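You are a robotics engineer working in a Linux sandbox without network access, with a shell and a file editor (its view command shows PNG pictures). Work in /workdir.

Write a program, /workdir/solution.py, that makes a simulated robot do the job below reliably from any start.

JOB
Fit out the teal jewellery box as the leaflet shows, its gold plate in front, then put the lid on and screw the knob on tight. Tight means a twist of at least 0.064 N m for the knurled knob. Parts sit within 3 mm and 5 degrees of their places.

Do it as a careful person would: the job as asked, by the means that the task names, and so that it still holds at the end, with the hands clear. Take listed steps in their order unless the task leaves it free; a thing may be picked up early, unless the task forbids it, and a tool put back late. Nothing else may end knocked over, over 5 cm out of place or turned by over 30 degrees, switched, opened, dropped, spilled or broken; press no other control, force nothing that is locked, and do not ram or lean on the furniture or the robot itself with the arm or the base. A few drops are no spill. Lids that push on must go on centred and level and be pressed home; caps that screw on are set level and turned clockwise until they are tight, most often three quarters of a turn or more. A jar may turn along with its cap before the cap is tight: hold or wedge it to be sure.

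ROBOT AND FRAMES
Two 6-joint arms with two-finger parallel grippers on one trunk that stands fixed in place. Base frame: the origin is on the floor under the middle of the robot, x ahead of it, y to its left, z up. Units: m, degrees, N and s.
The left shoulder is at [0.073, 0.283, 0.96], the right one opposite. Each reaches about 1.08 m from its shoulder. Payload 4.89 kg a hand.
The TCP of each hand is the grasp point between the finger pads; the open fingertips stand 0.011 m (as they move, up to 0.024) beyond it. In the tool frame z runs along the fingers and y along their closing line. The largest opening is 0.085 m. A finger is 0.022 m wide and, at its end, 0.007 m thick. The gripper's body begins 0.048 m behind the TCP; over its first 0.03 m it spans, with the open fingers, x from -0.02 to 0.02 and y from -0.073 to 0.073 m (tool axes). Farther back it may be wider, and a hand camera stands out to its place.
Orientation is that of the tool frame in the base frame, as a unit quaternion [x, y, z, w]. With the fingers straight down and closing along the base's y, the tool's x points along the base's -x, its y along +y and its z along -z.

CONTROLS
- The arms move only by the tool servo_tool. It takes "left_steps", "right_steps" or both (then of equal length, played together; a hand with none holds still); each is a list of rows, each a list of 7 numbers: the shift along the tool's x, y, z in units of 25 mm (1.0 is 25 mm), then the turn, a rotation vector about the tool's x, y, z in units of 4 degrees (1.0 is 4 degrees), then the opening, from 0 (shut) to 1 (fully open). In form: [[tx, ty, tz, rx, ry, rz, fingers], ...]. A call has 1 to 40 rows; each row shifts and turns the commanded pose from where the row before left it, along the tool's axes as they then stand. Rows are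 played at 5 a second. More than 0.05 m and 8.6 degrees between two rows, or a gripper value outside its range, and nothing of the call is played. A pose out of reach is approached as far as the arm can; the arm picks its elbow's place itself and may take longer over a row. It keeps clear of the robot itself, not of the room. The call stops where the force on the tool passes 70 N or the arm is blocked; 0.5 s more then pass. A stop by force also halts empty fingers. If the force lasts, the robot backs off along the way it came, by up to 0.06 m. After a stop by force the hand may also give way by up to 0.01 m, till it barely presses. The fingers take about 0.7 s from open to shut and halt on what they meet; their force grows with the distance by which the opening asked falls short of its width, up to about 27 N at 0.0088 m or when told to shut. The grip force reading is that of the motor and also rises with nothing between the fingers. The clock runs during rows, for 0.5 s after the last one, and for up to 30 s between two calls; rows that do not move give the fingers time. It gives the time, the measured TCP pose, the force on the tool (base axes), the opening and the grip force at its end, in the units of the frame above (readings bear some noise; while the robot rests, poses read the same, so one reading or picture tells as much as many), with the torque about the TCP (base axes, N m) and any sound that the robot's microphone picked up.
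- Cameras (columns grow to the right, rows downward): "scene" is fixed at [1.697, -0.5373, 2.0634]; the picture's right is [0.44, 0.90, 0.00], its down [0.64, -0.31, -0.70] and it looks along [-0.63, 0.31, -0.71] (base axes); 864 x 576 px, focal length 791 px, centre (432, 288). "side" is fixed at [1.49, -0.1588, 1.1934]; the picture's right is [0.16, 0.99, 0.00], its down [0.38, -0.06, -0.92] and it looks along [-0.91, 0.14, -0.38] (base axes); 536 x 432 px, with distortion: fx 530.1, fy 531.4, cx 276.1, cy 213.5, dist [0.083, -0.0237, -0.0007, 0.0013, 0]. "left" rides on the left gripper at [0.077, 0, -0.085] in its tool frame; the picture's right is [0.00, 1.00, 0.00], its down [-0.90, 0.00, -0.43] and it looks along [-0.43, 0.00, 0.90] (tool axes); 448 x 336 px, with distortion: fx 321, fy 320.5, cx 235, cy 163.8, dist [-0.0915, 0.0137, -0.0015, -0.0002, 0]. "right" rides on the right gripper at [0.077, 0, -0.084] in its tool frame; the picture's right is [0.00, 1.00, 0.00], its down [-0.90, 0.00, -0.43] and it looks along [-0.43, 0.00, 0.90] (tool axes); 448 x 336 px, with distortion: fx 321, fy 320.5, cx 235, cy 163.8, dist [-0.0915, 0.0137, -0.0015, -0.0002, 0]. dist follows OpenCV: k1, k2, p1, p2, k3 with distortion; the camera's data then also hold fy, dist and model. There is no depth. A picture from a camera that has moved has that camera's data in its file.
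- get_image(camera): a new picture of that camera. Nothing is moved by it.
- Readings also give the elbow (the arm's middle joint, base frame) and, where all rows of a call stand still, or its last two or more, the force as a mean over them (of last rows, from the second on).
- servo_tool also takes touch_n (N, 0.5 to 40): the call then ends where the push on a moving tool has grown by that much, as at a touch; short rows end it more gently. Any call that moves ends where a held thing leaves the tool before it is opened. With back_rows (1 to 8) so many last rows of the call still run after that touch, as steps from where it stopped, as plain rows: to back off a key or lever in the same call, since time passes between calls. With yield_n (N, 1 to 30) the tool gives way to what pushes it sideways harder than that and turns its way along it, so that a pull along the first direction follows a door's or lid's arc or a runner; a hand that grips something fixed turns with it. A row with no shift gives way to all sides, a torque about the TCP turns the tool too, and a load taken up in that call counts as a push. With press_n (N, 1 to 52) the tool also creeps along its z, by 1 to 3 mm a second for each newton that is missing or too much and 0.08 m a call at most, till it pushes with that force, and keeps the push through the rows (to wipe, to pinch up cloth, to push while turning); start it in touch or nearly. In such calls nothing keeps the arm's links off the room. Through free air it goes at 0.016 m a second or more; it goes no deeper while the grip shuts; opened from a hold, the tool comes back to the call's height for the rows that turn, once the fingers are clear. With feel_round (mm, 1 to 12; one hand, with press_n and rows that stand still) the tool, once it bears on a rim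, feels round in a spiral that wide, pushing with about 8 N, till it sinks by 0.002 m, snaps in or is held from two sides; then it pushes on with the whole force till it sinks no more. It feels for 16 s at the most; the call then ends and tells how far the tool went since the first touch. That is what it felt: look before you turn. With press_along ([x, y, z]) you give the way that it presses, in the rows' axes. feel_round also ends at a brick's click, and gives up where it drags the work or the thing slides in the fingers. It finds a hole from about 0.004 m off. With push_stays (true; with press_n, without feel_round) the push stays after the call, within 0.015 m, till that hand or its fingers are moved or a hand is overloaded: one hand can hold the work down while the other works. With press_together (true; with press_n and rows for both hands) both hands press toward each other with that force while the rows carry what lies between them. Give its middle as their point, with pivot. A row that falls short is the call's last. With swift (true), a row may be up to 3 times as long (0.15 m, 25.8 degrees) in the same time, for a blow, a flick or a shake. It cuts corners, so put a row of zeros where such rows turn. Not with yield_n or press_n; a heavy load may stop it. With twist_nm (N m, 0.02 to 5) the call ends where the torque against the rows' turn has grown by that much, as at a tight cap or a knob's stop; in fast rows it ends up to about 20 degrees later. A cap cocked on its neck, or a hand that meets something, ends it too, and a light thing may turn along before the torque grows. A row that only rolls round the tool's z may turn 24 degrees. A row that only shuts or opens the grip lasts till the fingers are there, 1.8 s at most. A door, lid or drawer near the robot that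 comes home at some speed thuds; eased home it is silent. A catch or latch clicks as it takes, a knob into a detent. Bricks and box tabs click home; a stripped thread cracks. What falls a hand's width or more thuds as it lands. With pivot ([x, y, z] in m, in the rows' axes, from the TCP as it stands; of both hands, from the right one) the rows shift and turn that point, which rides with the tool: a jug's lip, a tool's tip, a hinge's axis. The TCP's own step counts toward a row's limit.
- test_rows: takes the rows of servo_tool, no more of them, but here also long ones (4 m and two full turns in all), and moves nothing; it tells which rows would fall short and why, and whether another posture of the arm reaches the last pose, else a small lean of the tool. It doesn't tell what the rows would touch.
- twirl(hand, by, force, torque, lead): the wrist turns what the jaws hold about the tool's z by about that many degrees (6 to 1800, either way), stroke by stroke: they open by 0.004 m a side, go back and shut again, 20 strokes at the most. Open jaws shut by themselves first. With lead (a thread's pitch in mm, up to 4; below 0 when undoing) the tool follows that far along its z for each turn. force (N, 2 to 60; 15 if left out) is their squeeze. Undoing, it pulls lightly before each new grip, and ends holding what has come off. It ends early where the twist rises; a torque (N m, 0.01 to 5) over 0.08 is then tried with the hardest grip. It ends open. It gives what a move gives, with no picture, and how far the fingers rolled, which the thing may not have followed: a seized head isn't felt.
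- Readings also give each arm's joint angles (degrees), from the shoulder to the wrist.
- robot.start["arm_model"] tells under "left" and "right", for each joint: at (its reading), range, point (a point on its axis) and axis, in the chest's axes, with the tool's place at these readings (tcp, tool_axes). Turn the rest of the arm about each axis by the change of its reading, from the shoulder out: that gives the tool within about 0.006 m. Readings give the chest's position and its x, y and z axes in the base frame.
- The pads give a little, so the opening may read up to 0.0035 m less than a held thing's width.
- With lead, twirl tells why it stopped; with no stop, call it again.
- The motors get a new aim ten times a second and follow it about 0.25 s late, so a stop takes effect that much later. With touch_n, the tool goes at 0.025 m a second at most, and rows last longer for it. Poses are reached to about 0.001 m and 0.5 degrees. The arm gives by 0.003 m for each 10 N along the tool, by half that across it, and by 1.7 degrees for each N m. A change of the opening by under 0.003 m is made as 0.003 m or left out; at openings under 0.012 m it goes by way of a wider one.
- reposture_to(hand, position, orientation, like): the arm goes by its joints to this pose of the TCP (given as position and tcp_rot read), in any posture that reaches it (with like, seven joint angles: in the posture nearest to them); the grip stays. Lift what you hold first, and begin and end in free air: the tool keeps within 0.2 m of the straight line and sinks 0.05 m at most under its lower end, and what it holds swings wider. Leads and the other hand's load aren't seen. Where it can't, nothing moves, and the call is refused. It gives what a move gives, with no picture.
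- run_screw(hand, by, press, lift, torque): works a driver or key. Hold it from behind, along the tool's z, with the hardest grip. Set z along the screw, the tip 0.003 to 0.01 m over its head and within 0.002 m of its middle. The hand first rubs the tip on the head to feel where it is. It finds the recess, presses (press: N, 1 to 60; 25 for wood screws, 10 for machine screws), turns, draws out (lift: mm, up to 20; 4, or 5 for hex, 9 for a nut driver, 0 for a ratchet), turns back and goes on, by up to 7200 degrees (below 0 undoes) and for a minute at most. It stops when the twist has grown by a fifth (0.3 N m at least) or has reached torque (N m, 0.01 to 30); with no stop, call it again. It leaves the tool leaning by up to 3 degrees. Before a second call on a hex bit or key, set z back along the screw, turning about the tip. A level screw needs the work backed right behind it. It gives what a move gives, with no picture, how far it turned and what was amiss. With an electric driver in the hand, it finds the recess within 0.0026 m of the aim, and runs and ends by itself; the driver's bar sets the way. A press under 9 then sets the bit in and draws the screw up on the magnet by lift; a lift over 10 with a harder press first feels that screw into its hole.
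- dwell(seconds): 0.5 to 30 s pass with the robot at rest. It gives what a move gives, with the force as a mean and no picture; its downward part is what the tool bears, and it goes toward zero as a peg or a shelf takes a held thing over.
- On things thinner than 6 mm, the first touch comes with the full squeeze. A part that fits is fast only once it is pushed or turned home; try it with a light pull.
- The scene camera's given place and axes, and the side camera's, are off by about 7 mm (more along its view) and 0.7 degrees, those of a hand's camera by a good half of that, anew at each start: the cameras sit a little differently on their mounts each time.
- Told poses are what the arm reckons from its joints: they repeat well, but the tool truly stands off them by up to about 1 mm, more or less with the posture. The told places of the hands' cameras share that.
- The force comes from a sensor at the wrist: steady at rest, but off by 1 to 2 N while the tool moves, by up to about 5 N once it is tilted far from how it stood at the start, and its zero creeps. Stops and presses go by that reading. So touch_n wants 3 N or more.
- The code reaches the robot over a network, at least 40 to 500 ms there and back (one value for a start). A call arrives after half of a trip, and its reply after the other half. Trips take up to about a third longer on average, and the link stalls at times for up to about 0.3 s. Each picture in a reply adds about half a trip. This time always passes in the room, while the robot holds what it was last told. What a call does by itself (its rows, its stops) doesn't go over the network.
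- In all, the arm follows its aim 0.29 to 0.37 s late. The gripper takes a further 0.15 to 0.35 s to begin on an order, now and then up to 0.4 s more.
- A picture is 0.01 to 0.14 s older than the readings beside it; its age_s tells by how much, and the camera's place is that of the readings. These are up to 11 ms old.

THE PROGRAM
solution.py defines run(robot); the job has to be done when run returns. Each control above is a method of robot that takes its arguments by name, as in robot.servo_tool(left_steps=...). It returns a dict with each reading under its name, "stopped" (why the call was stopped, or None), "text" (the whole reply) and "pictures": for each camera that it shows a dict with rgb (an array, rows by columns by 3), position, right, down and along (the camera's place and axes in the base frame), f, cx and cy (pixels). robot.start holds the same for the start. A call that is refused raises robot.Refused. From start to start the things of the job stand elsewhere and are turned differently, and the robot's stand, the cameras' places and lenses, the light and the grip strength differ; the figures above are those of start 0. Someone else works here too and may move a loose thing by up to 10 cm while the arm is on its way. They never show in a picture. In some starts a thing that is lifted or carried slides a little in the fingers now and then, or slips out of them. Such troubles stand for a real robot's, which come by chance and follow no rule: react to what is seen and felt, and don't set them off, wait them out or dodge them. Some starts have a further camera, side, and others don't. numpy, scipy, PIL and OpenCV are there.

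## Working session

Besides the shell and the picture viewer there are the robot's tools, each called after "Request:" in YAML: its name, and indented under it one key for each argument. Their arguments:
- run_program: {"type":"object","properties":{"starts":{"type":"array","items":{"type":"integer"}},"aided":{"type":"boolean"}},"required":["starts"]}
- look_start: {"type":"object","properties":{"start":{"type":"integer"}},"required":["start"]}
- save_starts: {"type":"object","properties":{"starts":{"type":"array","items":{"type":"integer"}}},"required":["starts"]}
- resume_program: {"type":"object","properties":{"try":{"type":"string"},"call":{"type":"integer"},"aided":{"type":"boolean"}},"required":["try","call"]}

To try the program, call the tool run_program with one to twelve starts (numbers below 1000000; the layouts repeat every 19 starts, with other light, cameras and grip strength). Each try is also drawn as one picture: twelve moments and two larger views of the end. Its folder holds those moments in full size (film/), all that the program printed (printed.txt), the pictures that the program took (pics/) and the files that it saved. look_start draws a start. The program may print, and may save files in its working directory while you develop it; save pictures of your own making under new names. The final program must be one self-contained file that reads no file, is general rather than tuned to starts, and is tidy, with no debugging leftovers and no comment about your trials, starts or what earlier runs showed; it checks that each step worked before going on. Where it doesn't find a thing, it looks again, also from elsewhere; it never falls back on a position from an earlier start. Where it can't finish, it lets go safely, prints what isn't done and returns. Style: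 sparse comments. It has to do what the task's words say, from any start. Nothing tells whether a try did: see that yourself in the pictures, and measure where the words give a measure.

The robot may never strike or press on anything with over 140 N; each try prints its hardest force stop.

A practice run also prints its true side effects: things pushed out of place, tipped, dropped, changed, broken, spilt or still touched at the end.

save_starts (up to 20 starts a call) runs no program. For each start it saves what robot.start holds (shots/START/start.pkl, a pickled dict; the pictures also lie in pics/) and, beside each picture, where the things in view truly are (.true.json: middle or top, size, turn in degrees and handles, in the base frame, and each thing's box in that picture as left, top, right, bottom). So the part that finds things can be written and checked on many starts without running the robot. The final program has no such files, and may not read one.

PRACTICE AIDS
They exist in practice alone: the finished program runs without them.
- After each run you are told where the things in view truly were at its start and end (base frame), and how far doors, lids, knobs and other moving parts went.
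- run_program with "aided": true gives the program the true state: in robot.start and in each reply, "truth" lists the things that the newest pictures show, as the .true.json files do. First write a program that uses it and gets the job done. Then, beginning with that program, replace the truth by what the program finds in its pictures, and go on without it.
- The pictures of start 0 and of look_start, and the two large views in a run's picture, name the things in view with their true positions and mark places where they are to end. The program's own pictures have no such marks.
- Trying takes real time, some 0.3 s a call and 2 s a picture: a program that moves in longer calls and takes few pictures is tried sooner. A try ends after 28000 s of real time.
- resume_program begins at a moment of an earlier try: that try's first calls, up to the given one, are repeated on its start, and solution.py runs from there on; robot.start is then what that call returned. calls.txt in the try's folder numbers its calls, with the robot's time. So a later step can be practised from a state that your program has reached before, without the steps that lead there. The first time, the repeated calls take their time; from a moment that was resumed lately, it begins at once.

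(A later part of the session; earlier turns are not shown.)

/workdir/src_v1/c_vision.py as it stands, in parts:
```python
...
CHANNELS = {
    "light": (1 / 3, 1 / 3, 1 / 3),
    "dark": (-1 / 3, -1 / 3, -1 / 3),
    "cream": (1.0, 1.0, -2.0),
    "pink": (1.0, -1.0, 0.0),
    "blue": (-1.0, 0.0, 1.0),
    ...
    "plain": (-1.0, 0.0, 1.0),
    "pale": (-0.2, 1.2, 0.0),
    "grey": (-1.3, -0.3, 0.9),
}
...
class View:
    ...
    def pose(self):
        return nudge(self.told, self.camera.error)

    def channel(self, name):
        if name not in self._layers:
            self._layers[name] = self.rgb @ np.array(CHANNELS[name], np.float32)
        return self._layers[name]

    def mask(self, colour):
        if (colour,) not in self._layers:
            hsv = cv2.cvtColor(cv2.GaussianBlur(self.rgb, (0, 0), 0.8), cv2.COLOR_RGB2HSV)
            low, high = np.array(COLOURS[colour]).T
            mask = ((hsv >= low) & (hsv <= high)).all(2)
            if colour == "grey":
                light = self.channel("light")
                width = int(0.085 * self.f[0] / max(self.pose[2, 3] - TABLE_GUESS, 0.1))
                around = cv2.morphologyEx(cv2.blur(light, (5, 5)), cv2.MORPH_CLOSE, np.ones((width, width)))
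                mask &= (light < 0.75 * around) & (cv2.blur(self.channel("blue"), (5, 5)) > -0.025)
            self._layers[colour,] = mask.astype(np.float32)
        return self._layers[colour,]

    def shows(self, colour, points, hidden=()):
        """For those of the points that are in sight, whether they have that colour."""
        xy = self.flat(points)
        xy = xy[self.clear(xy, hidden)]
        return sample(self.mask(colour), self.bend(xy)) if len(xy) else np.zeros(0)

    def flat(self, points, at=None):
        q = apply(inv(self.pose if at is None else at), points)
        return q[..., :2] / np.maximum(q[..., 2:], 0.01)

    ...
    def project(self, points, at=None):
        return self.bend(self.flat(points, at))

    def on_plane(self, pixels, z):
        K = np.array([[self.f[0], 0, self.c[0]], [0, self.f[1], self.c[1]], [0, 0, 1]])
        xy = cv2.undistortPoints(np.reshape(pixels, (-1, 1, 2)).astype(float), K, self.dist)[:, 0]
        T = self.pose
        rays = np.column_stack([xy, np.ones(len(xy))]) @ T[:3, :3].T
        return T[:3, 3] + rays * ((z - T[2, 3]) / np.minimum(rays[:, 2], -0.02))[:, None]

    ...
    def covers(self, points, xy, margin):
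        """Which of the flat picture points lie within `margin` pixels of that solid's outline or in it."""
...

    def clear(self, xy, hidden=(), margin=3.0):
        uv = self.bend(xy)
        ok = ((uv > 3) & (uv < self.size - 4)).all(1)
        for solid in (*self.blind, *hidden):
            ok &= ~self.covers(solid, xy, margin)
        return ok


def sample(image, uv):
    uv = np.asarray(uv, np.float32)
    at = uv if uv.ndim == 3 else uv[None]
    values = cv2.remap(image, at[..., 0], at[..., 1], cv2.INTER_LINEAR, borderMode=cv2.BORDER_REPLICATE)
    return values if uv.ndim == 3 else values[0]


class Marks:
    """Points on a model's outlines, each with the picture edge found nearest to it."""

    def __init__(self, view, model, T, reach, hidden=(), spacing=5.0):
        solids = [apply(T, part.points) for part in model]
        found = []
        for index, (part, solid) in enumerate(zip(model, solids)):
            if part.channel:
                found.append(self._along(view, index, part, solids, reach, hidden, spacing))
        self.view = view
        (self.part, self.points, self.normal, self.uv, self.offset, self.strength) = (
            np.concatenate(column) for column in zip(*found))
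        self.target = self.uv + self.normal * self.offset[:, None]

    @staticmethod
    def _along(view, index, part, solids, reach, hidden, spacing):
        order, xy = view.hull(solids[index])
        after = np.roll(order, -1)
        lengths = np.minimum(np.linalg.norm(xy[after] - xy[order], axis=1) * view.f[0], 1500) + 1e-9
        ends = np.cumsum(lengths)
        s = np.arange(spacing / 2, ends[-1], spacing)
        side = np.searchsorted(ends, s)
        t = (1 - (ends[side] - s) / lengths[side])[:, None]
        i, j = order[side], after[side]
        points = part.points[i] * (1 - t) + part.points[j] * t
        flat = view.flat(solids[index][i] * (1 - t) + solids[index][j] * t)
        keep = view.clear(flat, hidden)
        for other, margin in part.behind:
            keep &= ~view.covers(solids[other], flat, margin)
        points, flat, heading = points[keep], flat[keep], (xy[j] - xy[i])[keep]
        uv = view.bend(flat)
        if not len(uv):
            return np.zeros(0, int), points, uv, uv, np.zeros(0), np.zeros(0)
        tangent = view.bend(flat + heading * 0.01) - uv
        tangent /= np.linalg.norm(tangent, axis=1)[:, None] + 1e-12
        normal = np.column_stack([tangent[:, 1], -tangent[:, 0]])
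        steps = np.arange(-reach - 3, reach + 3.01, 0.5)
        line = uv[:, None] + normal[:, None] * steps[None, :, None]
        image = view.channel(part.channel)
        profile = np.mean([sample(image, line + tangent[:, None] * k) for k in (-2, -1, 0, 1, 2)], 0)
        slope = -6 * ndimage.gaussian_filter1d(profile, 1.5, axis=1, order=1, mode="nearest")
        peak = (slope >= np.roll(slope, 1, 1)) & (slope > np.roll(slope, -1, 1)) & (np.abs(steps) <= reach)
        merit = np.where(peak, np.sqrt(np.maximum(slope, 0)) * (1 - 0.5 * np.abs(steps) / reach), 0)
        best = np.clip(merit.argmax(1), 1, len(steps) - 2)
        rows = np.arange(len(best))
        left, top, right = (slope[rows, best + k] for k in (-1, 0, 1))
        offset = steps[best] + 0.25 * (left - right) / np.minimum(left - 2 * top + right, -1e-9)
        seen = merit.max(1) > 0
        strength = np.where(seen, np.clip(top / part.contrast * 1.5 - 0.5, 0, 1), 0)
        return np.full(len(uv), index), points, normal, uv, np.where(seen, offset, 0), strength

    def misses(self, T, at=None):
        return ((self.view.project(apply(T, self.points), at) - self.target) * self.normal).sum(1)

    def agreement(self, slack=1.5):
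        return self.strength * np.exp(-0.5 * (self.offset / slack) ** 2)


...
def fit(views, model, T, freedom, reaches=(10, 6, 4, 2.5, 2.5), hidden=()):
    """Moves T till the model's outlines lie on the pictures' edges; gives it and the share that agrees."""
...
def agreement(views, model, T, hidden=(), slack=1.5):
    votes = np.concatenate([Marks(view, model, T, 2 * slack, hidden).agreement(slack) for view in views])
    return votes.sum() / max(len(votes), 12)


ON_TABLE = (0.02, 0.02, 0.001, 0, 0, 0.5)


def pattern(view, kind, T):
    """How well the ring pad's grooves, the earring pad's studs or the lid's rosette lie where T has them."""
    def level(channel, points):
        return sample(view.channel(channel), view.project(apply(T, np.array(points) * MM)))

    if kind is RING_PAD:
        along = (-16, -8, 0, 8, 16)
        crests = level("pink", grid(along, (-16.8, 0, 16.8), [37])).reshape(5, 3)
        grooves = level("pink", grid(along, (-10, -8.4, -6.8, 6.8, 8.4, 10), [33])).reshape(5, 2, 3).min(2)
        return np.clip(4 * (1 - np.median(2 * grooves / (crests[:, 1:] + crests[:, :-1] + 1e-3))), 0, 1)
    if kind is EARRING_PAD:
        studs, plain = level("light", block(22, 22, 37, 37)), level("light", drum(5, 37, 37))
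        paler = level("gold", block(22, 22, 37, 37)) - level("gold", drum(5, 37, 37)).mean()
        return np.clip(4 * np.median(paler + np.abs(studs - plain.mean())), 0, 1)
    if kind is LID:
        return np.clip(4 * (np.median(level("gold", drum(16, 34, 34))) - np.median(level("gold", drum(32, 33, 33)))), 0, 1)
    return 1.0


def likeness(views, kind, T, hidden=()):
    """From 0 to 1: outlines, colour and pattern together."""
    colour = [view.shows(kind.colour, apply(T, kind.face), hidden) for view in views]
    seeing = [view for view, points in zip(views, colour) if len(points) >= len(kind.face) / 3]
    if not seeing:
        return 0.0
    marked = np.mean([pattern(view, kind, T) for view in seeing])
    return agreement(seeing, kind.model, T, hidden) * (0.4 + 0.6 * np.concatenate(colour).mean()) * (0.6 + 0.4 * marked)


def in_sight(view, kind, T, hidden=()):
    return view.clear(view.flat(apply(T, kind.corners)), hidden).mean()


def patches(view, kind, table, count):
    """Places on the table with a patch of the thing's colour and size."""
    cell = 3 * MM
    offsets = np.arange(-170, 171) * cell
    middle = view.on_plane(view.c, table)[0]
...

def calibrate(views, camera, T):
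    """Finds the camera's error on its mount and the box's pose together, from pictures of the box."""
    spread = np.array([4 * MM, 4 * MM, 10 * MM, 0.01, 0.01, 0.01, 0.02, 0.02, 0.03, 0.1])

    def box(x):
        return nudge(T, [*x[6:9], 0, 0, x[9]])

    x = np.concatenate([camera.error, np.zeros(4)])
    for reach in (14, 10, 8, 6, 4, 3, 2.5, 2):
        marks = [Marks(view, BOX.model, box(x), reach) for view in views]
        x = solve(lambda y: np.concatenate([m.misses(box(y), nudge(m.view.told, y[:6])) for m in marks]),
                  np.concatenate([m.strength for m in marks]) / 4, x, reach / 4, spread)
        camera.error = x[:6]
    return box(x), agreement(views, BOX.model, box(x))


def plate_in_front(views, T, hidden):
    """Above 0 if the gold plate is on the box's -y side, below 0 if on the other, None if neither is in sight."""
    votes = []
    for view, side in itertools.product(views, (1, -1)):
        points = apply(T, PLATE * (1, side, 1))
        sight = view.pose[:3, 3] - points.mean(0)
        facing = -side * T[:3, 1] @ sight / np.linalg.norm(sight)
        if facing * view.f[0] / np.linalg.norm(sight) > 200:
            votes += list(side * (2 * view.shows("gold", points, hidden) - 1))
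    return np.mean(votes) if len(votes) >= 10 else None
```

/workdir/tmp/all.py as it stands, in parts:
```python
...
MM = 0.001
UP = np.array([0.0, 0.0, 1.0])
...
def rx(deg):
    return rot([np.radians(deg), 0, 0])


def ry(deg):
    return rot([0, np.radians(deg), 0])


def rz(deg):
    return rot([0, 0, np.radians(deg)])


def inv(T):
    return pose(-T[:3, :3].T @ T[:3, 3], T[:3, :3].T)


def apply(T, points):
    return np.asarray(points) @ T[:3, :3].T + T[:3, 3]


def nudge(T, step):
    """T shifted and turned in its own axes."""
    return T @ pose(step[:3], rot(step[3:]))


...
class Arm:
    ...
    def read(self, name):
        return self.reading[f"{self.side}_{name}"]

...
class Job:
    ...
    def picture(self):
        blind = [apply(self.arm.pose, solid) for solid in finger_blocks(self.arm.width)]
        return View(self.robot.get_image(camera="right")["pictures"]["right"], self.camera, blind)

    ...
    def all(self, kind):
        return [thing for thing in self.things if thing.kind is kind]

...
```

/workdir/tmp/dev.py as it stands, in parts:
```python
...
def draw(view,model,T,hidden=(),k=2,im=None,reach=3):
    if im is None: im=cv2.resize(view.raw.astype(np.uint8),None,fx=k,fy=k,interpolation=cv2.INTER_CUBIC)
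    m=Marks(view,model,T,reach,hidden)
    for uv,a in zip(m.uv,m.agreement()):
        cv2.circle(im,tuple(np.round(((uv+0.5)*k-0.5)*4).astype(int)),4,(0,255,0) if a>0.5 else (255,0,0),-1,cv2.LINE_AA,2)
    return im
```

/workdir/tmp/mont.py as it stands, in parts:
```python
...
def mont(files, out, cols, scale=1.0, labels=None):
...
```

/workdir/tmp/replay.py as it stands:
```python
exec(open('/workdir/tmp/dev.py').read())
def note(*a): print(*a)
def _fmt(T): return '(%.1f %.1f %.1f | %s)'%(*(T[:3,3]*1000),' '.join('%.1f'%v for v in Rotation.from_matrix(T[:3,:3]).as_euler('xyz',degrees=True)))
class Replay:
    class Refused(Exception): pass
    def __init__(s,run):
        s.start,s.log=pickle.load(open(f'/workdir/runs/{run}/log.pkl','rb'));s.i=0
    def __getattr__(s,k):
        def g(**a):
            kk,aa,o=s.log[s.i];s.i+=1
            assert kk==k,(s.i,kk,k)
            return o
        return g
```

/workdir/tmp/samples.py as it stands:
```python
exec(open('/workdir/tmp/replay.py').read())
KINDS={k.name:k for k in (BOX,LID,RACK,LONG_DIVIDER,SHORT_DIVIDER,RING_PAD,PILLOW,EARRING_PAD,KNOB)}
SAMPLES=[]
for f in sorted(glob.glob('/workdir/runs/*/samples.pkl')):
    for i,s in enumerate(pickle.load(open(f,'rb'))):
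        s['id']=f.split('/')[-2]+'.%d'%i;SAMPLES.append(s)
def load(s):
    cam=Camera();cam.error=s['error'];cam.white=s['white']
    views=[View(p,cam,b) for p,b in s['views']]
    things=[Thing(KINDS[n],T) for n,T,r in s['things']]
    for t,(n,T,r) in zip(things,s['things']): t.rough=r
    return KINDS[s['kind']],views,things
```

View /workdir/tmp/a.png

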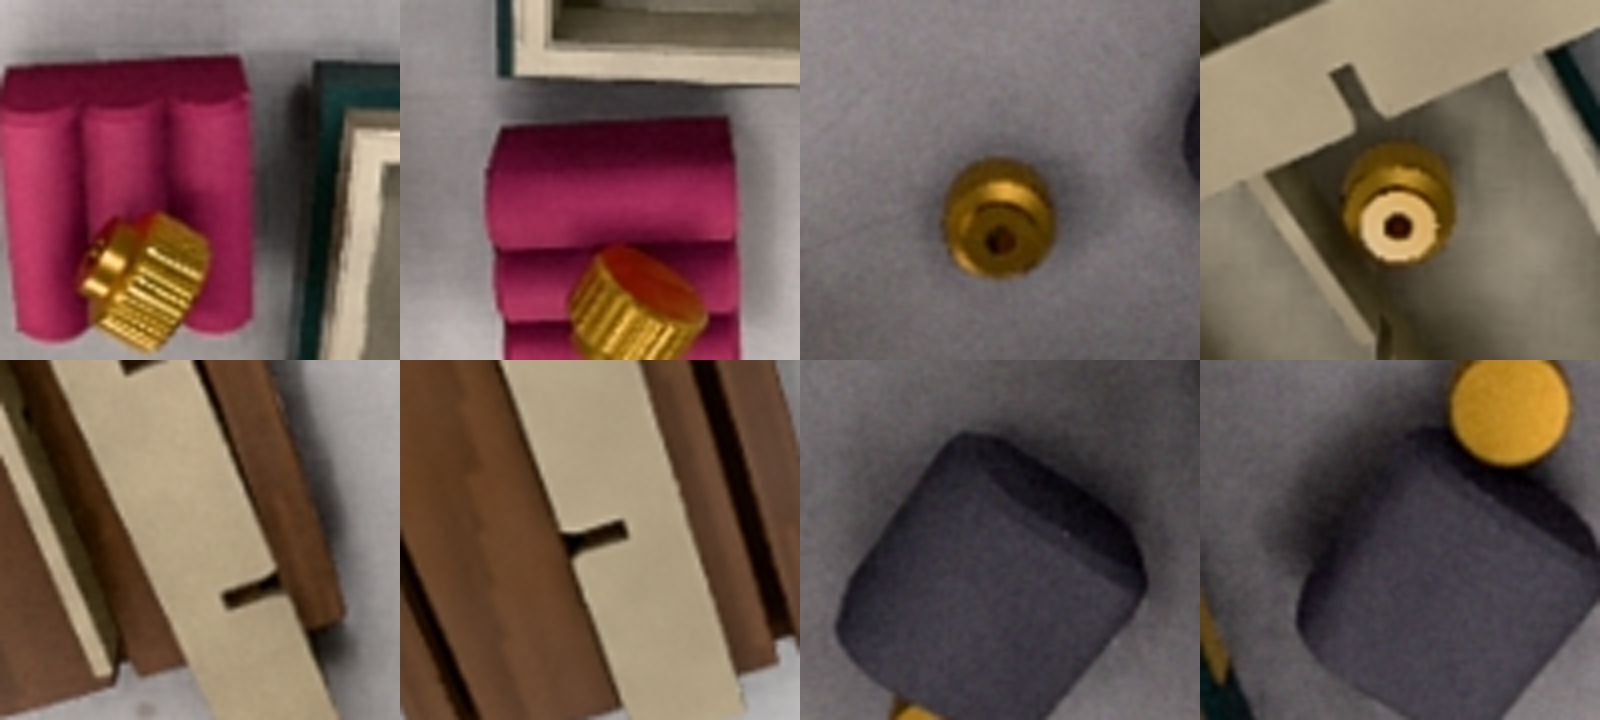

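```bash
cd /workdir && cat > src/b_models.py <<'EOF'
# ---------------------------------------------------------------- the things, in mm about the middle of each foot

class Part:
    """A convex piece whose outline shows as a step in one colour channel, except behind other pieces."""

    def __init__(self, points, channel=None, contrast=0.2, behind=(), facing=None):
        self.points = np.asarray(points, float) * MM
        self.channel, self.contrast, self.behind, self.facing = channel, contrast, behind, facing


class Kind:
    """`core` are points that show `colour`; the thing looks the same after a turn by `period`."""

    def __init__(self, name, size, period, colour, core, model, blocks=None):
        self.name, self.period, self.colour, self.model = name, period, colour, model
        self.size = np.array(size, float) * MM
        self.core = np.array(core, float) * MM
        self.corners = np.array(block(size[0], size[1], 0, size[2])) * MM
        self.blocks = bounds(blocks or [self.corners / MM])
        self.middle = UP * self.size[2] / 2


def block(length, width, low, high, x=0.0, y=0.0):
    return [(x + i * length / 2, y + j * width / 2, z)
            for i in (-1, 1) for j in (-1, 1) for z in sorted({low, high})]


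def bounds(blocks):
    return np.array([(np.min(points, 0), np.max(points, 0)) for points in blocks]) * MM


def drum(radius, low, high):
    turn = np.linspace(0, 2 * np.pi, 32, endpoint=False)
    return [(radius * np.cos(a), radius * np.sin(a), z) for a in turn for z in sorted({low, high})]


def grid(xs, ys, zs):
    return list(itertools.product(xs, ys, zs))


def walls(length, width, thick, low, high):
    return [piece for side in (-1, 1) for piece in (block(thick, width, low, high, x=side * (length - thick) / 2),
                                                    block(length, thick, low, high, y=side * (width - thick) / 2))]


def ring_pad_model():
    arc = np.linspace(0, np.pi, 9)
    pieces = [block(49, 49.6, 3, 30) + block(46, 46, 0, 0)]
    pieces += [[(x, y + 8 * np.cos(a), 30 + 7.2 * np.sin(a)) for x in (-24.5, 24.5) for a in arc]
               for y in (-16.8, 0, 16.8)]
    return [Part(piece, "pink", 0.25, [(j, 0.5) for j in range(4) if j != i]) for i, piece in enumerate(pieces)]


def pillow_model():
    turn = np.linspace(0, 2 * np.pi, 40, endpoint=False)
    across, up = (np.sign(v) * np.abs(v) ** 0.56 for v in (np.cos(turn), np.sin(turn)))
    return [Part([(end * x, (25 - less) * a, 18.5 + (18.9 - less) * b) for end in (-1, 1)
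                  for x, less in ((24.8, 3.8), (20.8, 0)) for a, b in zip(across, up)], "grey", 0.15)]


def divider(name, length, notches, notch_span):
    ends = (-length / 2, length / 2)
    model = [Part(grid(ends, [2 * side], (0, 26)), "any", 0.1, facing=(0, side, 0)) for side in (-1, 1)]
    model += [Part(grid(ends, (-2, 2), [13 + 13 * side]), "any", 0.1, facing=(0, 0, side)) for side in (-1, 1)]
    kind = Kind(name, (length, 4, 26), 180, "cream", grid(np.linspace(-0.43, 0.43, 8) * length, [0], (5, 21)), model)
    kind.notches = [Part(grid((x - 2.2, x + 2.2), [2 * side], notch_span), "any", 0.2, facing=(0, side, 0))
                    for x in notches for side in (-1, 1)]
    return kind


GROOVES, GROOVE_FLOOR = (-37, 0, 37), 8

BOX = Kind("box", (187, 131, 32), 180, "cream", grid((-60, 0, 60), (-58, 58), [32]), [
    Part(block(187, 131, 0, 19.2), "dark", behind=[(1, 2)]),
    Part(block(178.2, 122.1, 19.2, 31.9), "cream"),
    Part(block(163.9, 108, 32, 32), "dark", 0.1)],
    [block(187, 131, 0, 5)] + walls(187, 131, 11.5, 5, 19.2) + walls(178, 122, 7, 19.2, 32))
LID = Kind("lid", (187, 131, 33), 180, "teal", grid((-65, -40, 40, 65), (-35, 0, 35), [33]), [
    Part(block(186.3, 130.4, 0, 32.8), "dark"),
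    Part(block(162.8, 107.6, 33, 33), "gold"),
    Part(block(158.6, 103.6, 33, 33), "plain")],
    [block(187, 131, 0, 33), block(20, 20, 33, 47)])
RACK = Kind("divider rack", (130, 102, 18), 360, "brown", grid((-45, 0, 45), (-22, -15, 15, 22), [18]), [
    Part(block(129.7, 101.8, 0, 18), "dark", behind=[(1, 2)]),
    Part(block(170, 4, 8, 34, y=37))],
    [block(130, 102, 0, 8)] + [block(130, w, 8, 18, y=s * y) for s in (-1, 1) for w, y in ((31, 18.5), (11, 45.5))])
LONG_DIVIDER = divider("long divider", 170, (-27.75, 27.75), (13, 25))
SHORT_DIVIDER = divider("short divider", 106, [0], (1, 13))
PAD_CORE = grid((-15, 0, 15), (-15, 0, 15), (9, 30))
RING_PAD = Kind("ring pad", (50, 50, 37), 180, "pink", PAD_CORE, ring_pad_model())
PILLOW = Kind("watch pillow", (50, 50, 37), 180, "grey", PAD_CORE, pillow_model())
EARRING_PAD = Kind("earring pad", (50, 50, 37), 90, "blue", PAD_CORE, [
    Part(block(49.5, 49.5, 3, 35.5) + block(47, 47, 0, 37), "blue", 0.25)])
KNOB = Kind("knob", (24.5, 24.5, 18), 1, "gold", grid((-6, 0, 6), (-6, 0, 6), (8, 14)), [
    Part(drum(12, 5.7, 17.8), "gold", 0.25, [(1, 0.5)]),
    Part(drum(8.5, 0, 5.7), "gold", 0.25, [(0, 0.5)])])
DIVIDERS = (LONG_DIVIDER, SHORT_DIVIDER)
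PADS = (RING_PAD, PILLOW, EARRING_PAD)

PLATE = np.array(grid((-12, -6, 0, 6, 12), [-66], (8, 10, 12))) * MM
RIM, FLOOR, LEDGE, BOSS_TOP = 32 * MM, 5 * MM, 19.2 * MM, 42 * MM
CELL = 55.5 * MM
TABLE_GUESS = 0.74


class Solid:
    """Blocks, each given by its lowest and highest corner, at a pose."""

    def __init__(self, blocks, T):
        self.blocks, self.pose = blocks, T

    @property
    def corners(self):
        return apply(self.pose, [corner for low, high in self.blocks for corner in grid(*zip(low, high))])

    def distance(self, points):
        local = apply(inv(self.pose), points)[..., None, :]
        outside = np.maximum(self.blocks[:, 0] - local, local - self.blocks[:, 1])
        return (np.linalg.norm(np.maximum(outside, 0), axis=-1) + np.minimum(outside.max(-1), 0)).min(-1)

    def hides(self, eye, points):
        origin = apply(inv(self.pose), eye)
        rays = apply(inv(self.pose), points) - origin + 1e-9
        limit = 1 - 6 * MM / np.linalg.norm(rays, axis=-1)
        hit = np.zeros(len(rays), bool)
        for low, high in self.blocks:
            a, b = (low - 1.2 * MM - origin) / rays, (high + 1.2 * MM - origin) / rays
            enter, leave = np.minimum(a, b).max(1), np.maximum(a, b).min(1)
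            hit |= (enter < np.minimum(leave, limit)) & (leave > 0)
        return hit


class Thing(Solid):
    def __init__(self, kind, T):
        super().__init__(kind.blocks, T)
        self.kind = kind

    @property
    def centre(self):
        return apply(self.pose, self.kind.middle)


def clearance(solids, points):
    return np.min([solid.distance(points) for solid in solids], axis=0)


EOF
python3 - <<'EOF'
s=open('/workdir/src_v1/c_vision.py').read()
def sub(a,b,c=None):
    global s
    assert a in s,a
    if c is None: s=s.replace(a,b)
    else:
        i=s.index(a);j=s.index(b,i);s=s[:i]+c+s[j:]
sub('''    "pale": (-0.2, 1.2, 0.0),\n''','')
sub('    def channel(self, name):','    def mask(','''    def channel(self, name):
        """One of CHANNELS, or as "any" both brightness and yellowness, for edges of either sign."""
        if name not in self._layers:
            if name == "any":
                mix = np.array([(1 / 3, 1 / 3, 1 / 3), (0.6, 0.6, -1.2)], np.float32)
                self._layers[name] = np.log(self.rgb + 0.15) @ mix.T
            else:
                self._layers[name] = self.rgb @ np.array(CHANNELS[name], np.float32)
        return self._layers[name]

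''')
sub('    def shows(self','    def flat(','''    def edges(self):
        """For each of twelve directions, a map of the edges that run that way."""
        if "edges" not in self._layers:
            image = cv2.GaussianBlur(self.channel("any"), (0, 0), 1.0)
            down, right = np.gradient(image, axis=(0, 1))
            across = [np.linalg.norm(down * np.cos(a) - right * np.sin(a), axis=2) for a in np.arange(12) * np.pi / 12]
            maps = [np.clip((across[k] - 2 * across[k - 6]) / 0.03, 0, 1).astype(np.float32) for k in range(12)]
            self._layers["edges"] = np.array([cv2.GaussianBlur(cv2.dilate(m, None), (0, 0), 1.0) for m in maps])
        return self._layers["edges"]

    def edge_at(self, points, headings):
        """How well an edge shows at each point, running that way; and whether the point is in the picture."""
        uv = self.project(points)
        run = self.project(points + 0.002 * headings) - uv
        turn = np.round(np.arctan2(run[..., 1], run[..., 0]) * 12 / np.pi).astype(int) % 12
        u, v = np.moveaxis(np.clip(np.round(uv), 0, self.size - 1).astype(int), -1, 0)
        inside = self.frames(uv)
        return self.edges()[turn, v, u] * inside, inside

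    def shows(self, colour, points, hidden=()):
        """For those of the points that are in sight, whether they have that colour."""
        points = points[self.sees(points, hidden)]
        return sample(self.mask(colour), self.project(points)) if len(points) else np.zeros(0)

''')
sub('    def clear(self, xy','def sample(','''    def frames(self, uv):
        return ((uv > 3) & (uv < self.size - 4)).all(-1)

    def sees(self, points, hidden=()):
        ok = self.frames(self.project(points))
        for solid in (*self.blind, *hidden):
            ok[ok] = ~solid.hides(self.eye, points[ok])
        return ok


''')
sub('''        return nudge(self.told, self.camera.error)
''','''        return nudge(self.told, self.camera.error)

    @property
    def eye(self):
        return self.pose[:3, 3]
''')
sub('''        rays = np.column_stack([xy, np.ones(len(xy))]) @ T[:3, :3].T
        return T[:3, 3] + rays * ((z - T[2, 3]) / np.minimum(rays[:, 2], -0.02))[:, None]''',
'''        rays = np.column_stack([xy, np.ones(len(xy))]) @ T[:3, :3].T
        return T[:3, 3] + rays * ((z - T[2, 3]) / np.minimum(rays[:, 2], -0.02))[..., None]''')
sub('class Marks:','    def misses(','''class Marks:
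    """Points on a model's outlines, each with the picture edge found nearest to it."""

    def __init__(self, view, model, T, reach, hidden=()):
        eye = apply(inv(T), view.eye)
        parts = [part for part in model if part.channel and (
            part.facing is None or (eye - part.points[0]) @ part.facing > 0.12 * np.linalg.norm(eye))]
        outlines = [self._outline(view, part, model, T) for part in parts] + [(np.zeros((0, 3)),) * 2]
        owner = np.repeat(np.arange(len(outlines)), [len(points) for points, _ in outlines])
        points, headings = (np.concatenate(column) for column in zip(*outlines))
        keep = view.sees(apply(T, points), hidden)
        self.view, self.points, owner = view, points[keep], owner[keep]
        self.uv = view.project(apply(T, self.points))
        tangent = view.project(apply(T, self.points + 0.01 * headings[keep])) - self.uv
        tangent /= np.linalg.norm(tangent, axis=1)[:, None] + 1e-12
        self.normal = np.column_stack([tangent[:, 1], -tangent[:, 0]])
        self.offset, self.strength = np.zeros((2, len(owner)))
        for index in np.unique(owner):
            own = owner == index
            self.offset[own], self.strength[own] = self._search(parts[index], self.uv[own], self.normal[own], reach)
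        self.target = self.uv + self.normal * self.offset[:, None]

    @staticmethod
    def _outline(view, part, model, T, spacing=5.0):
        order, xy = view.hull(apply(T, part.points))
        after = np.roll(order, -1)
        lengths = np.minimum(np.linalg.norm(xy[after] - xy[order], axis=1) * view.f[0], 1500) + 1e-9
        ends = np.cumsum(lengths)
        s = np.arange(spacing / 2, ends[-1], spacing)
        side = np.searchsorted(ends, s)
        headings = part.points[after[side]] - part.points[order[side]]
        points = part.points[after[side]] - headings * ((ends[side] - s) / lengths[side])[:, None]
        keep = np.ones(len(s), bool)
        for other, margin in part.behind:
            keep &= ~view.covers(apply(T, model[other].points), view.flat(apply(T, points)), margin)
        return points[keep], headings[keep]

    def _search(self, part, uv, normal, reach):
        steps = np.arange(-reach - 3, reach + 3.01, 0.5)
        line = uv[:, None] + normal[:, None] * steps[None, :, None]
        tangent = normal[:, None, ::-1] * (-1, 1)
        image = self.view.channel(part.channel)
        profile = np.mean([sample(image, line + tangent * k) for k in (-2, -1, 0, 1, 2)], 0)
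        slope = -6 * ndimage.gaussian_filter1d(profile, 1.5, axis=1, order=1, mode="nearest")
        if slope.ndim == 3:
            slope = np.linalg.norm(slope, axis=2)
        peak = (slope >= np.roll(slope, 1, 1)) & (slope > np.roll(slope, -1, 1)) & (np.abs(steps) <= reach)
        clear = np.minimum(slope, 2 * part.contrast) if part.channel == "any" else slope
        merit = np.where(peak, np.sqrt(np.maximum(clear, 0)) * (1 - 0.5 * np.abs(steps) / reach), 0)
        best = np.clip(merit.argmax(1), 1, len(steps) - 2)
        left, top, right = (slope[np.arange(len(best)), best + k] for k in (-1, 0, 1))
        offset = steps[best] + 0.25 * (left - right) / np.minimum(left - 2 * top + right, -1e-9)
        seen = merit.max(1) > 0
        return np.where(seen, offset, 0), np.where(seen, np.clip(top / part.contrast * 1.5 - 0.5, 0, 1), 0)

''')
sub('ON_TABLE = ','def calibrate(','''ON_TABLE = (0.02, 0.02, 0.001, 0, 0, 0.5)
ANYWHERE = (0.01, 0.01, 0.01, 0.4, 0.4, 0.4)


def pattern(view, kind, T):
    """How well grooves, studs, rosette or bore lie where T has them; None if they face away."""
    def level(channel, points):
        return sample(view.channel(channel), view.project(apply(T, np.array(points) * MM)))

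    eye = apply(inv(T), view.eye)
    facing = eye[2] / np.linalg.norm(eye)
    if kind is KNOB and abs(facing) > 0.4:
        z = 18 * (facing > 0)
        bore = np.clip(3 * (1 - level("light", drum(1, z, z)).mean() / np.median(level("light", drum(5.5, z, z)))), 0, 1)
        return 1 - bore if facing > 0 else bore
    if facing < 0.4:
        return None
    if kind is RING_PAD:
        along = (-16, -8, 0, 8, 16)
        crests = level("pink", grid(along, (-16.8, 0, 16.8), [37])).reshape(5, 3)
        grooves = level("pink", grid(along, (-10, -8.4, -6.8, 6.8, 8.4, 10), [33])).reshape(5, 2, 3).min(2)
        return np.clip(4 * (1 - np.median(2 * grooves / (crests[:, 1:] + crests[:, :-1] + 1e-3))), 0, 1)
    if kind is EARRING_PAD:
        studs, plain = level("light", block(22, 22, 37, 37)), level("light", drum(5, 37, 37))
        paler = level("gold", block(22, 22, 37, 37)) - level("gold", drum(5, 37, 37)).mean()
        return np.clip(4 * np.median(paler + np.abs(studs - plain.mean())), 0, 1)
    if kind is LID:
        return np.clip(4 * (np.median(level("gold", drum(16, 34, 34))) - np.median(level("gold", drum(32, 33, 33)))), 0, 1)
    return 1.0


def likeness(views, kind, T, hidden=()):
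    """From 0 to 1: outlines, colour and pattern together."""
    colour = [view.shows(kind.colour, apply(T, kind.core), hidden) for view in views]
    seeing = [view for view, points in zip(views, colour) if len(points) >= len(kind.core) / 3]
    if not seeing:
        return 0.0
    if kind in DIVIDERS:
        marks = [min(1, 1.5 * agreement(seeing, kind.notches, T, hidden))]
    else:
        marks = [mark for mark in (pattern(view, kind, T) for view in seeing) if mark is not None] or [0.5]
    return agreement(seeing, kind.model, T, hidden) * (0.4 + 0.6 * np.concatenate(colour).mean()) * (0.6 + 0.4 * np.mean(marks))


def in_sight(view, kind, T):
    return view.sees(apply(T, kind.corners)).mean()


def patches(views, kind, middle, span, feet, count, known=()):
    """Places with a patch of the thing's colour and size, with its foot at one of those heights."""
    cell = 3 * MM
    offsets = np.arange(-span, span, cell)
    x, y = np.meshgrid(middle[0] + offsets, middle[1] + offsets)
    half = kind.size[:2] / 2
    reach = int(np.linalg.norm(half + 0.02) / cell)
    around = np.stack(np.meshgrid(*[np.arange(-reach, reach + 1) * cell] * 2), -1)
    answers, labels = [], []
    for foot in feet:
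        points = np.column_stack([x.ravel(), y.ravel(), np.full(x.size, foot + 0.6 * kind.size[2])])
        votes, seen = np.zeros((2, *x.shape), np.float32)
        for view in views:
            ok = view.sees(points)
            for twin in known:
                ok &= ~view.covers(twin.corners, view.flat(points), 2) | (twin.kind is not kind)
            seen += ok.reshape(x.shape)
            votes += ok.reshape(x.shape) * sample(view.mask(kind.colour), view.project(points).reshape(*x.shape, 2))
        for yaw in np.arange(0, 180, 7.5) if half[0] > 0.04 else (0, 45):
            out = (np.abs(around @ rz(yaw)[:2, :2]) - half).max(-1)
            inner, band = out < -min(cell, half[1] / 2), (out > cell) & (out < 5 * cell)
            shape = (inner / inner.sum() - 0.8 * band / band.sum()).astype(np.float32)
            answers.append(cv2.filter2D(votes / np.maximum(seen, min(len(views), 2)), -1, shape))
            labels.append((foot, yaw))
    best = np.max(answers, 0)
    found = []
    while len(found) < count and best.max() > 0.25:
        at = np.unravel_index(best.argmax(), best.shape)
        foot, yaw = labels[np.argmax([answer[at] for answer in answers])]
        found.append(pose((x[at], y[at], foot), rz(yaw)))
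        best[np.hypot(x - x[at], y - y[at]) < 1.7 * half[1]] = 0
    return found


def best_fit(views, kind, starts, freedom, hidden=(), wide=9 * MM):
    """Fits the thing from each of these poses; gives the likeness and the pose of the best."""
    wide = max(wide * views[0].f[0] / np.linalg.norm(views[0].eye - starts[0][:3, 3]), 5)
    reaches = (wide, wide * 0.7, wide * 0.45, min(4, wide / 2), 2.5)
    tried = [fit(views, kind.model, T, freedom, reaches, hidden)[0] for T in starts]
    return max(((likeness(views, kind, T, hidden), T) for T in tried), key=lambda entry: entry[0])


def best_turn(views, kind, T, freedom=ON_TABLE):
    large = kind.size[0] > 0.08
    starts = [T @ pose(R=rz(turn)) for turn in range(0, kind.period, 180 if large else 30)]
    return best_fit(views, kind, starts, freedom, wide=0.018 if large else 0.009)


def detect(view, kind, table, count=4, freedom=ON_TABLE):
    """Things of that kind that stand on the table, the likeliest first."""
    places = patches([view], kind, view.on_plane(view.c, table)[0], 0.5, [table], count)
    found = [best_turn([view], kind, T, freedom) for T in places]
    found = [(score, T) for score, T in found if score > 0.3 and in_sight(view, kind, T) >= 0.5]
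    return sorted(found, key=lambda entry: -entry[0])


def turned(kind, T, R):
    """T with the thing turned about its middle, in its own axes."""
    return T @ pose(kind.middle - R @ kind.middle, R)


def distinct(ranked, count, alike):
    kept = []
    for entry in ranked:
        if len(kept) < count and not any(alike(entry, other) for other in kept):
            kept.append(entry)
    return kept


def colour_guesses(views, kind, spot, table, known):
    """For each patch of the thing's colour, the poses that keep it best within that patch."""
    hull = np.vstack([part.points for part in kind.model])
    hull = (hull[::max(1, len(hull) // 40)] - kind.middle) * 0.95
    turns = Rotation.random(3000, random_state=1).as_matrix()
    for T in patches(views, kind, spot, 0.16, table + np.arange(0, 0.06, 0.007), 3, known):
        if kind is LID:
            yield [turned(kind, T, R) for R in (np.eye(3), rx(14), rx(-14), ry(14), ry(-14))]
            continue
        points = apply(T, kind.middle) + hull @ turns.transpose(0, 2, 1)
        inside = sum(sample(cv2.GaussianBlur(view.mask(kind.colour), (0, 0), 3), view.project(points)).mean(1)
                     for view in views)
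        ranked = [np.eye(3)] + list(T[:3, :3].T @ turns[np.argsort(-inside)[:300]])
        yield [turned(kind, T, R) for R in distinct(ranked, 10, lambda A, B: np.trace(A.T @ B) > 2.7)]


def free_lines(views, spot, table, known):
    """Straight edges in space that several pictures agree on and that no known thing accounts for."""
    heights = table + np.arange(0, 0.076, 0.002)
    along = np.linspace(0.05, 0.95, 8)[:, None]
    lines = []
    for view in views:
        for layer in np.moveaxis(view.channel("any"), 2, 0):
            grey = np.clip(cv2.GaussianBlur(layer, (0, 0), 0.8) * 150 + 200 - 100 * (layer.mean() > 0), 0, 255)
            found = cv2.createLineSegmentDetector().detect(grey.astype(np.uint8))[0]
            for ends in () if found is None else found.reshape(-1, 2, 2):
                a, b = view.on_plane(ends, heights[:, None]).transpose(1, 0, 2)
                if np.linalg.norm(ends[1] - ends[0]) < 28 or np.linalg.norm((a[9] + b[9]) / 2 - spot) > 0.18:
                    continue
                run = (b[None] - a[:, None])[:, :, None]
                shown = [other.edge_at(a[:, None, None] + run * along, run) for other in views if other is not view]
                score = sum(edge.sum(-1) for edge, _ in shown) / np.maximum(sum(ok.sum(-1) for _, ok in shown), 12)
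                i, j = np.unravel_index(score.argmax(), score.shape)
                if score[i, j] > 0.5 and np.median(clearance(known, a[i] + run[i, j] * along)) > 2.2 * MM:
                    lines.append((score[i, j] * np.linalg.norm(run[i, j]) ** 0.5, a[i], b[j]))
    return [line[1:] for line in sorted(lines, key=lambda line: -line[0])[:60]]


def wire_score(views, kind, poses):
    """For many poses of a divider, the share of its visible edges that show."""
    half = kind.size[0] / 2
    rows = [((x, y, z), (1, 0, 0)) for x, y, z in grid(np.linspace(-0.96, 0.96, 14) * half, (-2 * MM, 2 * MM), (0, 0.026))]
    rows += [((x, y, z), (0, 0, 1)) for x, y, z in grid((-half, half), (-2 * MM, 2 * MM), (0.005, 0.011, 0.015, 0.021))]
    points, headings = np.array(rows).transpose(1, 0, 2)
    outward = np.sign(points - kind.middle) * (np.abs(points - kind.middle) > kind.size / 2 - 0.1 * MM)
    R = np.array(poses)[:, :3, :3].transpose(0, 2, 1)
    world = points @ R + np.array(poses)[:, None, :3, 3]
    total, count = 0, 0
    for view in views:
        visible = (((view.eye - world) @ R.transpose(0, 2, 1)) * outward).max(-1) > 0.02
        edge, inside = view.edge_at(world, headings @ R)
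        total, count = total + (edge * visible).sum(1), count + (inside * visible).sum(1)
    return total / np.maximum(count, 100)


def divider_guesses(views, kind, spot, table, known):
    """Poses of the divider that have one of its long edges on a line that was seen."""
    def possible(poses):
        cores = np.array([apply(T, kind.core) for T in poses])
        free = (np.minimum(clearance(known, cores), cores[..., 2] - table) > -1.5 * MM).all(1)
        scores = wire_score(views, kind, poses) * free
        return scores.max(), poses[scores.argmax()]

    found = []
    for a, b in free_lines(views, spot, table, known):
        run = (b - a) / np.linalg.norm(b - a)
        side = np.cross(UP, run) / np.linalg.norm(np.cross(UP, run))
        line = pose((a + b) / 2, np.column_stack([run, side, np.cross(run, side)]))
        slack = max(kind.size[0] - np.linalg.norm(b - a), 0) / 2 + 5 * MM
        _, T = possible([line @ pose((x, 0, 0), rx(roll)) @ pose((0, y, 0))
                         for x, roll, y in grid((-slack, 0, slack), range(0, 360, 10), (-2 * MM, 2 * MM))])
        shift = apply(inv(line), T[:3, 3])[0]
        found.append(possible([T @ pose((x - shift, 0, 0)) for x in np.arange(-slack, slack, 2 * MM)]))
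    ranked = [T for score, T in sorted(found, key=lambda entry: -entry[0]) if score > 0.3]
    for T in distinct(ranked, 6, lambda A, B: np.linalg.norm(apply(A, kind.middle) - apply(B, kind.middle)) < 3 * MM):
        yield [T]


def recognise(views, kind, spot, table, known):
    """The likeness and the pose of a thing that may lie in any way near the spot."""
    best = (0.0, None)
    for starts in (divider_guesses if kind in DIVIDERS else colour_guesses)(views, kind, spot, table, known):
        score, T = best_fit(views, kind, starts, ANYWHERE, known, 3 * MM if kind in DIVIDERS else 0.012)
        if score > 0.2 and kind is not LID:
            flips = [np.eye(3), rx(180)] + [rz(90), rz(90) @ rx(180)] * (kind in PADS)
            score, T = best_fit(views, kind, [turned(kind, T, R) for R in flips], ANYWHERE, known, 3 * MM)
        core = apply(T, kind.core)
        if score > best[0] and min(clearance(known, core).min(), core[:, 2].min() - table) > -2 * MM:
            best = (score, T)
    return best


''')
s=s.replace("        sight = view.pose[:3, 3] - points.mean(0)","        sight = view.eye - points.mean(0)")
open('/workdir/src/c_vision.py','w').write(s)
EOF
python3 - <<'EOF'
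s=open('/workdir/tmp/samples.py').read()
s=s.replace("    views=[View(p,cam,b) for p,b in s['views']]\n","""    views=[View(p,cam,[blind(b)]) for p,b in s['views']]
""").replace("def load(s):","""def blind(b):
    if isinstance(b[0],Solid): return b[0]
    c=np.array(b[0]);ax=np.array([c[4]-c[0],c[2]-c[0],c[1]-c[0]]);ax/=np.linalg.norm(ax,axis=1)[:,None]
    T=pose(c[0],ax.T);return Solid(bounds([apply(inv(T),x)/MM for x in b]),T)
def load(s):""")
open('/workdir/tmp/samples.py','w').write(s)
EOF
cat > tmp/t_rec.py <<'EOF'
exec(open('/workdir/tmp/samples.py').read())
import time
sel=sys.argv[1:];ims=[];lab=[]
for s in SAMPLES:
    if sel and not any(x in s['id']+s['kind'] for x in sel): continue
    kind,views,things=load(s);t0=time.time()
    known=[t for t in things if np.linalg.norm(t.centre-s['spot'])<0.3]
    score,T=recognise(views,kind,s['spot'],s['table'],known)
    tr=s['truth'][0] if s['truth'] else None
    if T is None: print(s['id'],s['kind'],'NONE');ims.append(views[1].raw.astype(np.uint8));lab.append(s['id']);continue
    c=apply(T,UP*(0.0235 if kind is LID else kind.size[2]/2))
    print(s['id'],s['kind'],'%.2f'%score,'err',np.round((c-tr['centre'])*1000) if tr else None,'tilt %.0f'%np.degrees(np.arccos(T[2,2])),tr and tr.get('tilt'),'%.1fs'%(time.time()-t0))
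    im=draw(views[1],kind.model,T,known,1);ims.append(im);lab.append(s['id'])
mont(ims,'/workdir/tmp/a.png',5,0.85,lab)
EOF
python3 tmp/t_rec.py
```

```text
020_start10.0 short divider 0.96 err [ 0. -1.  2.] tilt 1 1 5.0s
020_start10.1 short divider 0.90 err [ 0. -1.  1.] tilt 100 100 4.3s
020_start11.0 long divider 0.90 err [ 1. -0.  1.] tilt 0 0 4.4s
020_start11.1 short divider 0.89 err [0. 0. 1.] tilt 15 15 4.4s
020_start12.0 short divider 0.96 err [-1. -1.  1.] tilt 0 0 4.8s
020_start12.1 long divider 0.93 err [-0. -1.  1.] tilt 12 12 4.5s
020_start12.2 short divider 0.94 err [-1. -1.  1.] tilt 169 11 5.2s
020_start12.3 ring pad 0.95 err [-1. -0. -0.] tilt 1 0 2.2s
020_start12.4 watch pillow 0.65 err [-2. -2.  5.] tilt 27 1 2.3s
020_start12.5 earring pad 0.87 err [-1. -1.  1.] tilt 0 0 1.3s
020_start3.0 ring pad 0.94 err [-0.  1.  0.] tilt 47 46 2.0s
020_start3.1 earring pad 0.95 err [1. 1. 0.] tilt 15 15 1.5s
020_start3.2 watch pillow 0.82 err [0. 0. 1.] tilt 1 179 2.7s
020_start3.3 ring pad 0.85 err [-0.  0.  1.] tilt 50 49 2.0s
020_start3.4 knob 0.70 err [ 1. -1. -2.] tilt 41 180 2.9s
020_start3.5 lid 0.83 err [0. 1. 0.] tilt 16 16 1.8s
020_start4.0 short divider 0.98 err [-1. -1.  1.] tilt 0 0 4.2s
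020_start4.1 long divider 0.92 err [-0. -2.  1.] tilt 1 0 5.0s
020_start4.2 short divider 0.94 err [-1. -1.  1.] tilt 18 18 5.0s
020_start5.0 long divider 0.94 err [-2. -0.  1.] tilt 90 90 4.9s
020_start5.1 short divider 0.92 err [-1. -0.  1.] tilt 90 91 4.6s
020_start5.2 short divider 0.95 err [-1. -0.  1.] tilt 20 20 5.1s
020_start5.3 ring pad 0.90 err [-0. -1.  0.] tilt 0 0 2.1s
020_start5.4 watch pillow 0.45 err [-2.  0. -1.] tilt 15 31 3.2s
020_start5.5 earring pad 0.93 err [-1. -1.  2.] tilt 47 46 1.6s
020_start5.6 knob 0.41 err [-1. -1. -1.] tilt 22 90 2.4s
020_start7.0 short divider 0.96 err [1. 0. 1.] tilt 1 1 4.7s
020_start7.1 short divider 0.94 err [1. 0. 1.] tilt 89 90 4.1s
020_start7.2 lid 0.81 err [-0.  0.  1.] tilt 0 0 2.2s
020_start7.3 knob 0.77 err [-0.  1. -2.] tilt 43 180 1.9s
020_start8.0 ring pad 0.94 err [ 2.  1. -0.] tilt 26 25 2.9s
020_start8.1 earring pad 0.94 err [1. 1. 1.] tilt 0 0 1.6s
```

```bash
cd /workdir && ls src && cat > tmp/t_one.py <<'EOF'
exec(open('/workdir/tmp/samples.py').read())
ims=[]
for i in sys.argv[1:]:
    s=[x for x in SAMPLES if x['id']==i][0]
    kind,views,things=load(s)
    known=[t for t in things if np.linalg.norm(t.centre-s['spot'])<0.3]
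    score,T=recognise(views,kind,s['spot'],s['table'],known)
    print(i,score,_fmt(T))
    if kind in DIVIDERS: print([round(agreement(views,kind.notches,turned(kind,T,R),known),2) for R in (np.eye(3),rx(180))])
    else:
        for g in colour_guesses(views,kind,s['spot'],s['table'],known): print('  seed',np.round((apply(g[0],kind.middle)-s['truth'][0]['centre'])*1000),[round(np.degrees(np.arccos(U[2,2]))) for U in g])
    for v in views:
        u,w=v.project(apply(T,kind.middle)).astype(int);r=60 if kind in DIVIDERS else 45
        im=draw(v,kind.model,T,known,3);m=cv2.resize(v.mask(kind.colour),None,fx=3,fy=3)
        im[...,2]=np.where(cv2.morphologyEx(m,cv2.MORPH_GRADIENT,np.ones((2,2)))>0.2,255,im[...,2])
        im=np.pad(im,((3*r,3*r),(3*r,3*r),(0,0)));ims.append(im[3*w:3*(w+2*r),3*u:3*(u+2*r)])
mont(ims,'/workdir/tmp/a.png',4,1)
EOF
python3 tmp/t_one.py 020_start12.2 020_start12.4 020_start5.4 020_start3.4 020_start5.6
```

```text
a_core.py
b_models.py
c_vision.py
d_arm.py
e_job.py
020_start12.2 0.9430363922084053 (467.0 33.2 776.7 | -177.3 10.8 -143.2)
[np.float64(0.67), np.float64(0.66)]
020_start12.4 0.6525757300531941 (582.0 -190.4 746.5 | -7.7 26.4 105.7)
  seed [-3. -1.  8.] [0, 112, 75, 61, 118, 122, 68, 86, 62, 100]
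  seed [ 93. 164.   1.] [0, 173, 1, 176, 23, 56, 131, 86, 144, 129]
  seed [-45. 164.   1.] [0, 77, 76, 107, 104, 102, 104, 81, 81, 81]
020_start5.4 0.44902930981271805 (629.1 109.4 754.5 | 11.9 -9.9 43.2)
  seed [-2.  0. -0.] [0, 90, 90, 96, 83, 131, 96, 93, 89, 90]
  seed [157.  15.  28.] [0, 67, 111, 69, 122, 86, 118, 68, 130, 132]
  seed [-161.  -42.   -7.] [0, 115, 54, 142, 47, 95, 118, 93, 63, 117]
020_start3.4 0.7013353635502199 (682.6 -25.9 739.9 | -13.2 -39.6 -55.7)
  seed [ 1.  1. -0.] [0, 65, 73, 69, 66, 80, 70, 80, 71, 70]
  seed [-53.  88.  42.] [0, 76, 79, 79, 77, 75, 84, 94, 66, 76]
  seed [-11. 154.  42.] [0, 69, 66, 62, 79, 75, 80, 48, 56, 65]
020_start5.6 0.41082938092755045 (688.5 -31.0 780.7 | -17.8 12.3 43.7)
  seed [1. 1. 1.] [0, 103, 104, 105, 110, 107, 116, 128, 134, 85]
  seed [-125.   79.  -13.] [0, 118, 119, 113, 127, 112, 111, 124, 127, 135]
  seed [-134.   25.  -13.] [0, 120, 115, 126, 127, 124, 128, 124, 135, 138]
```

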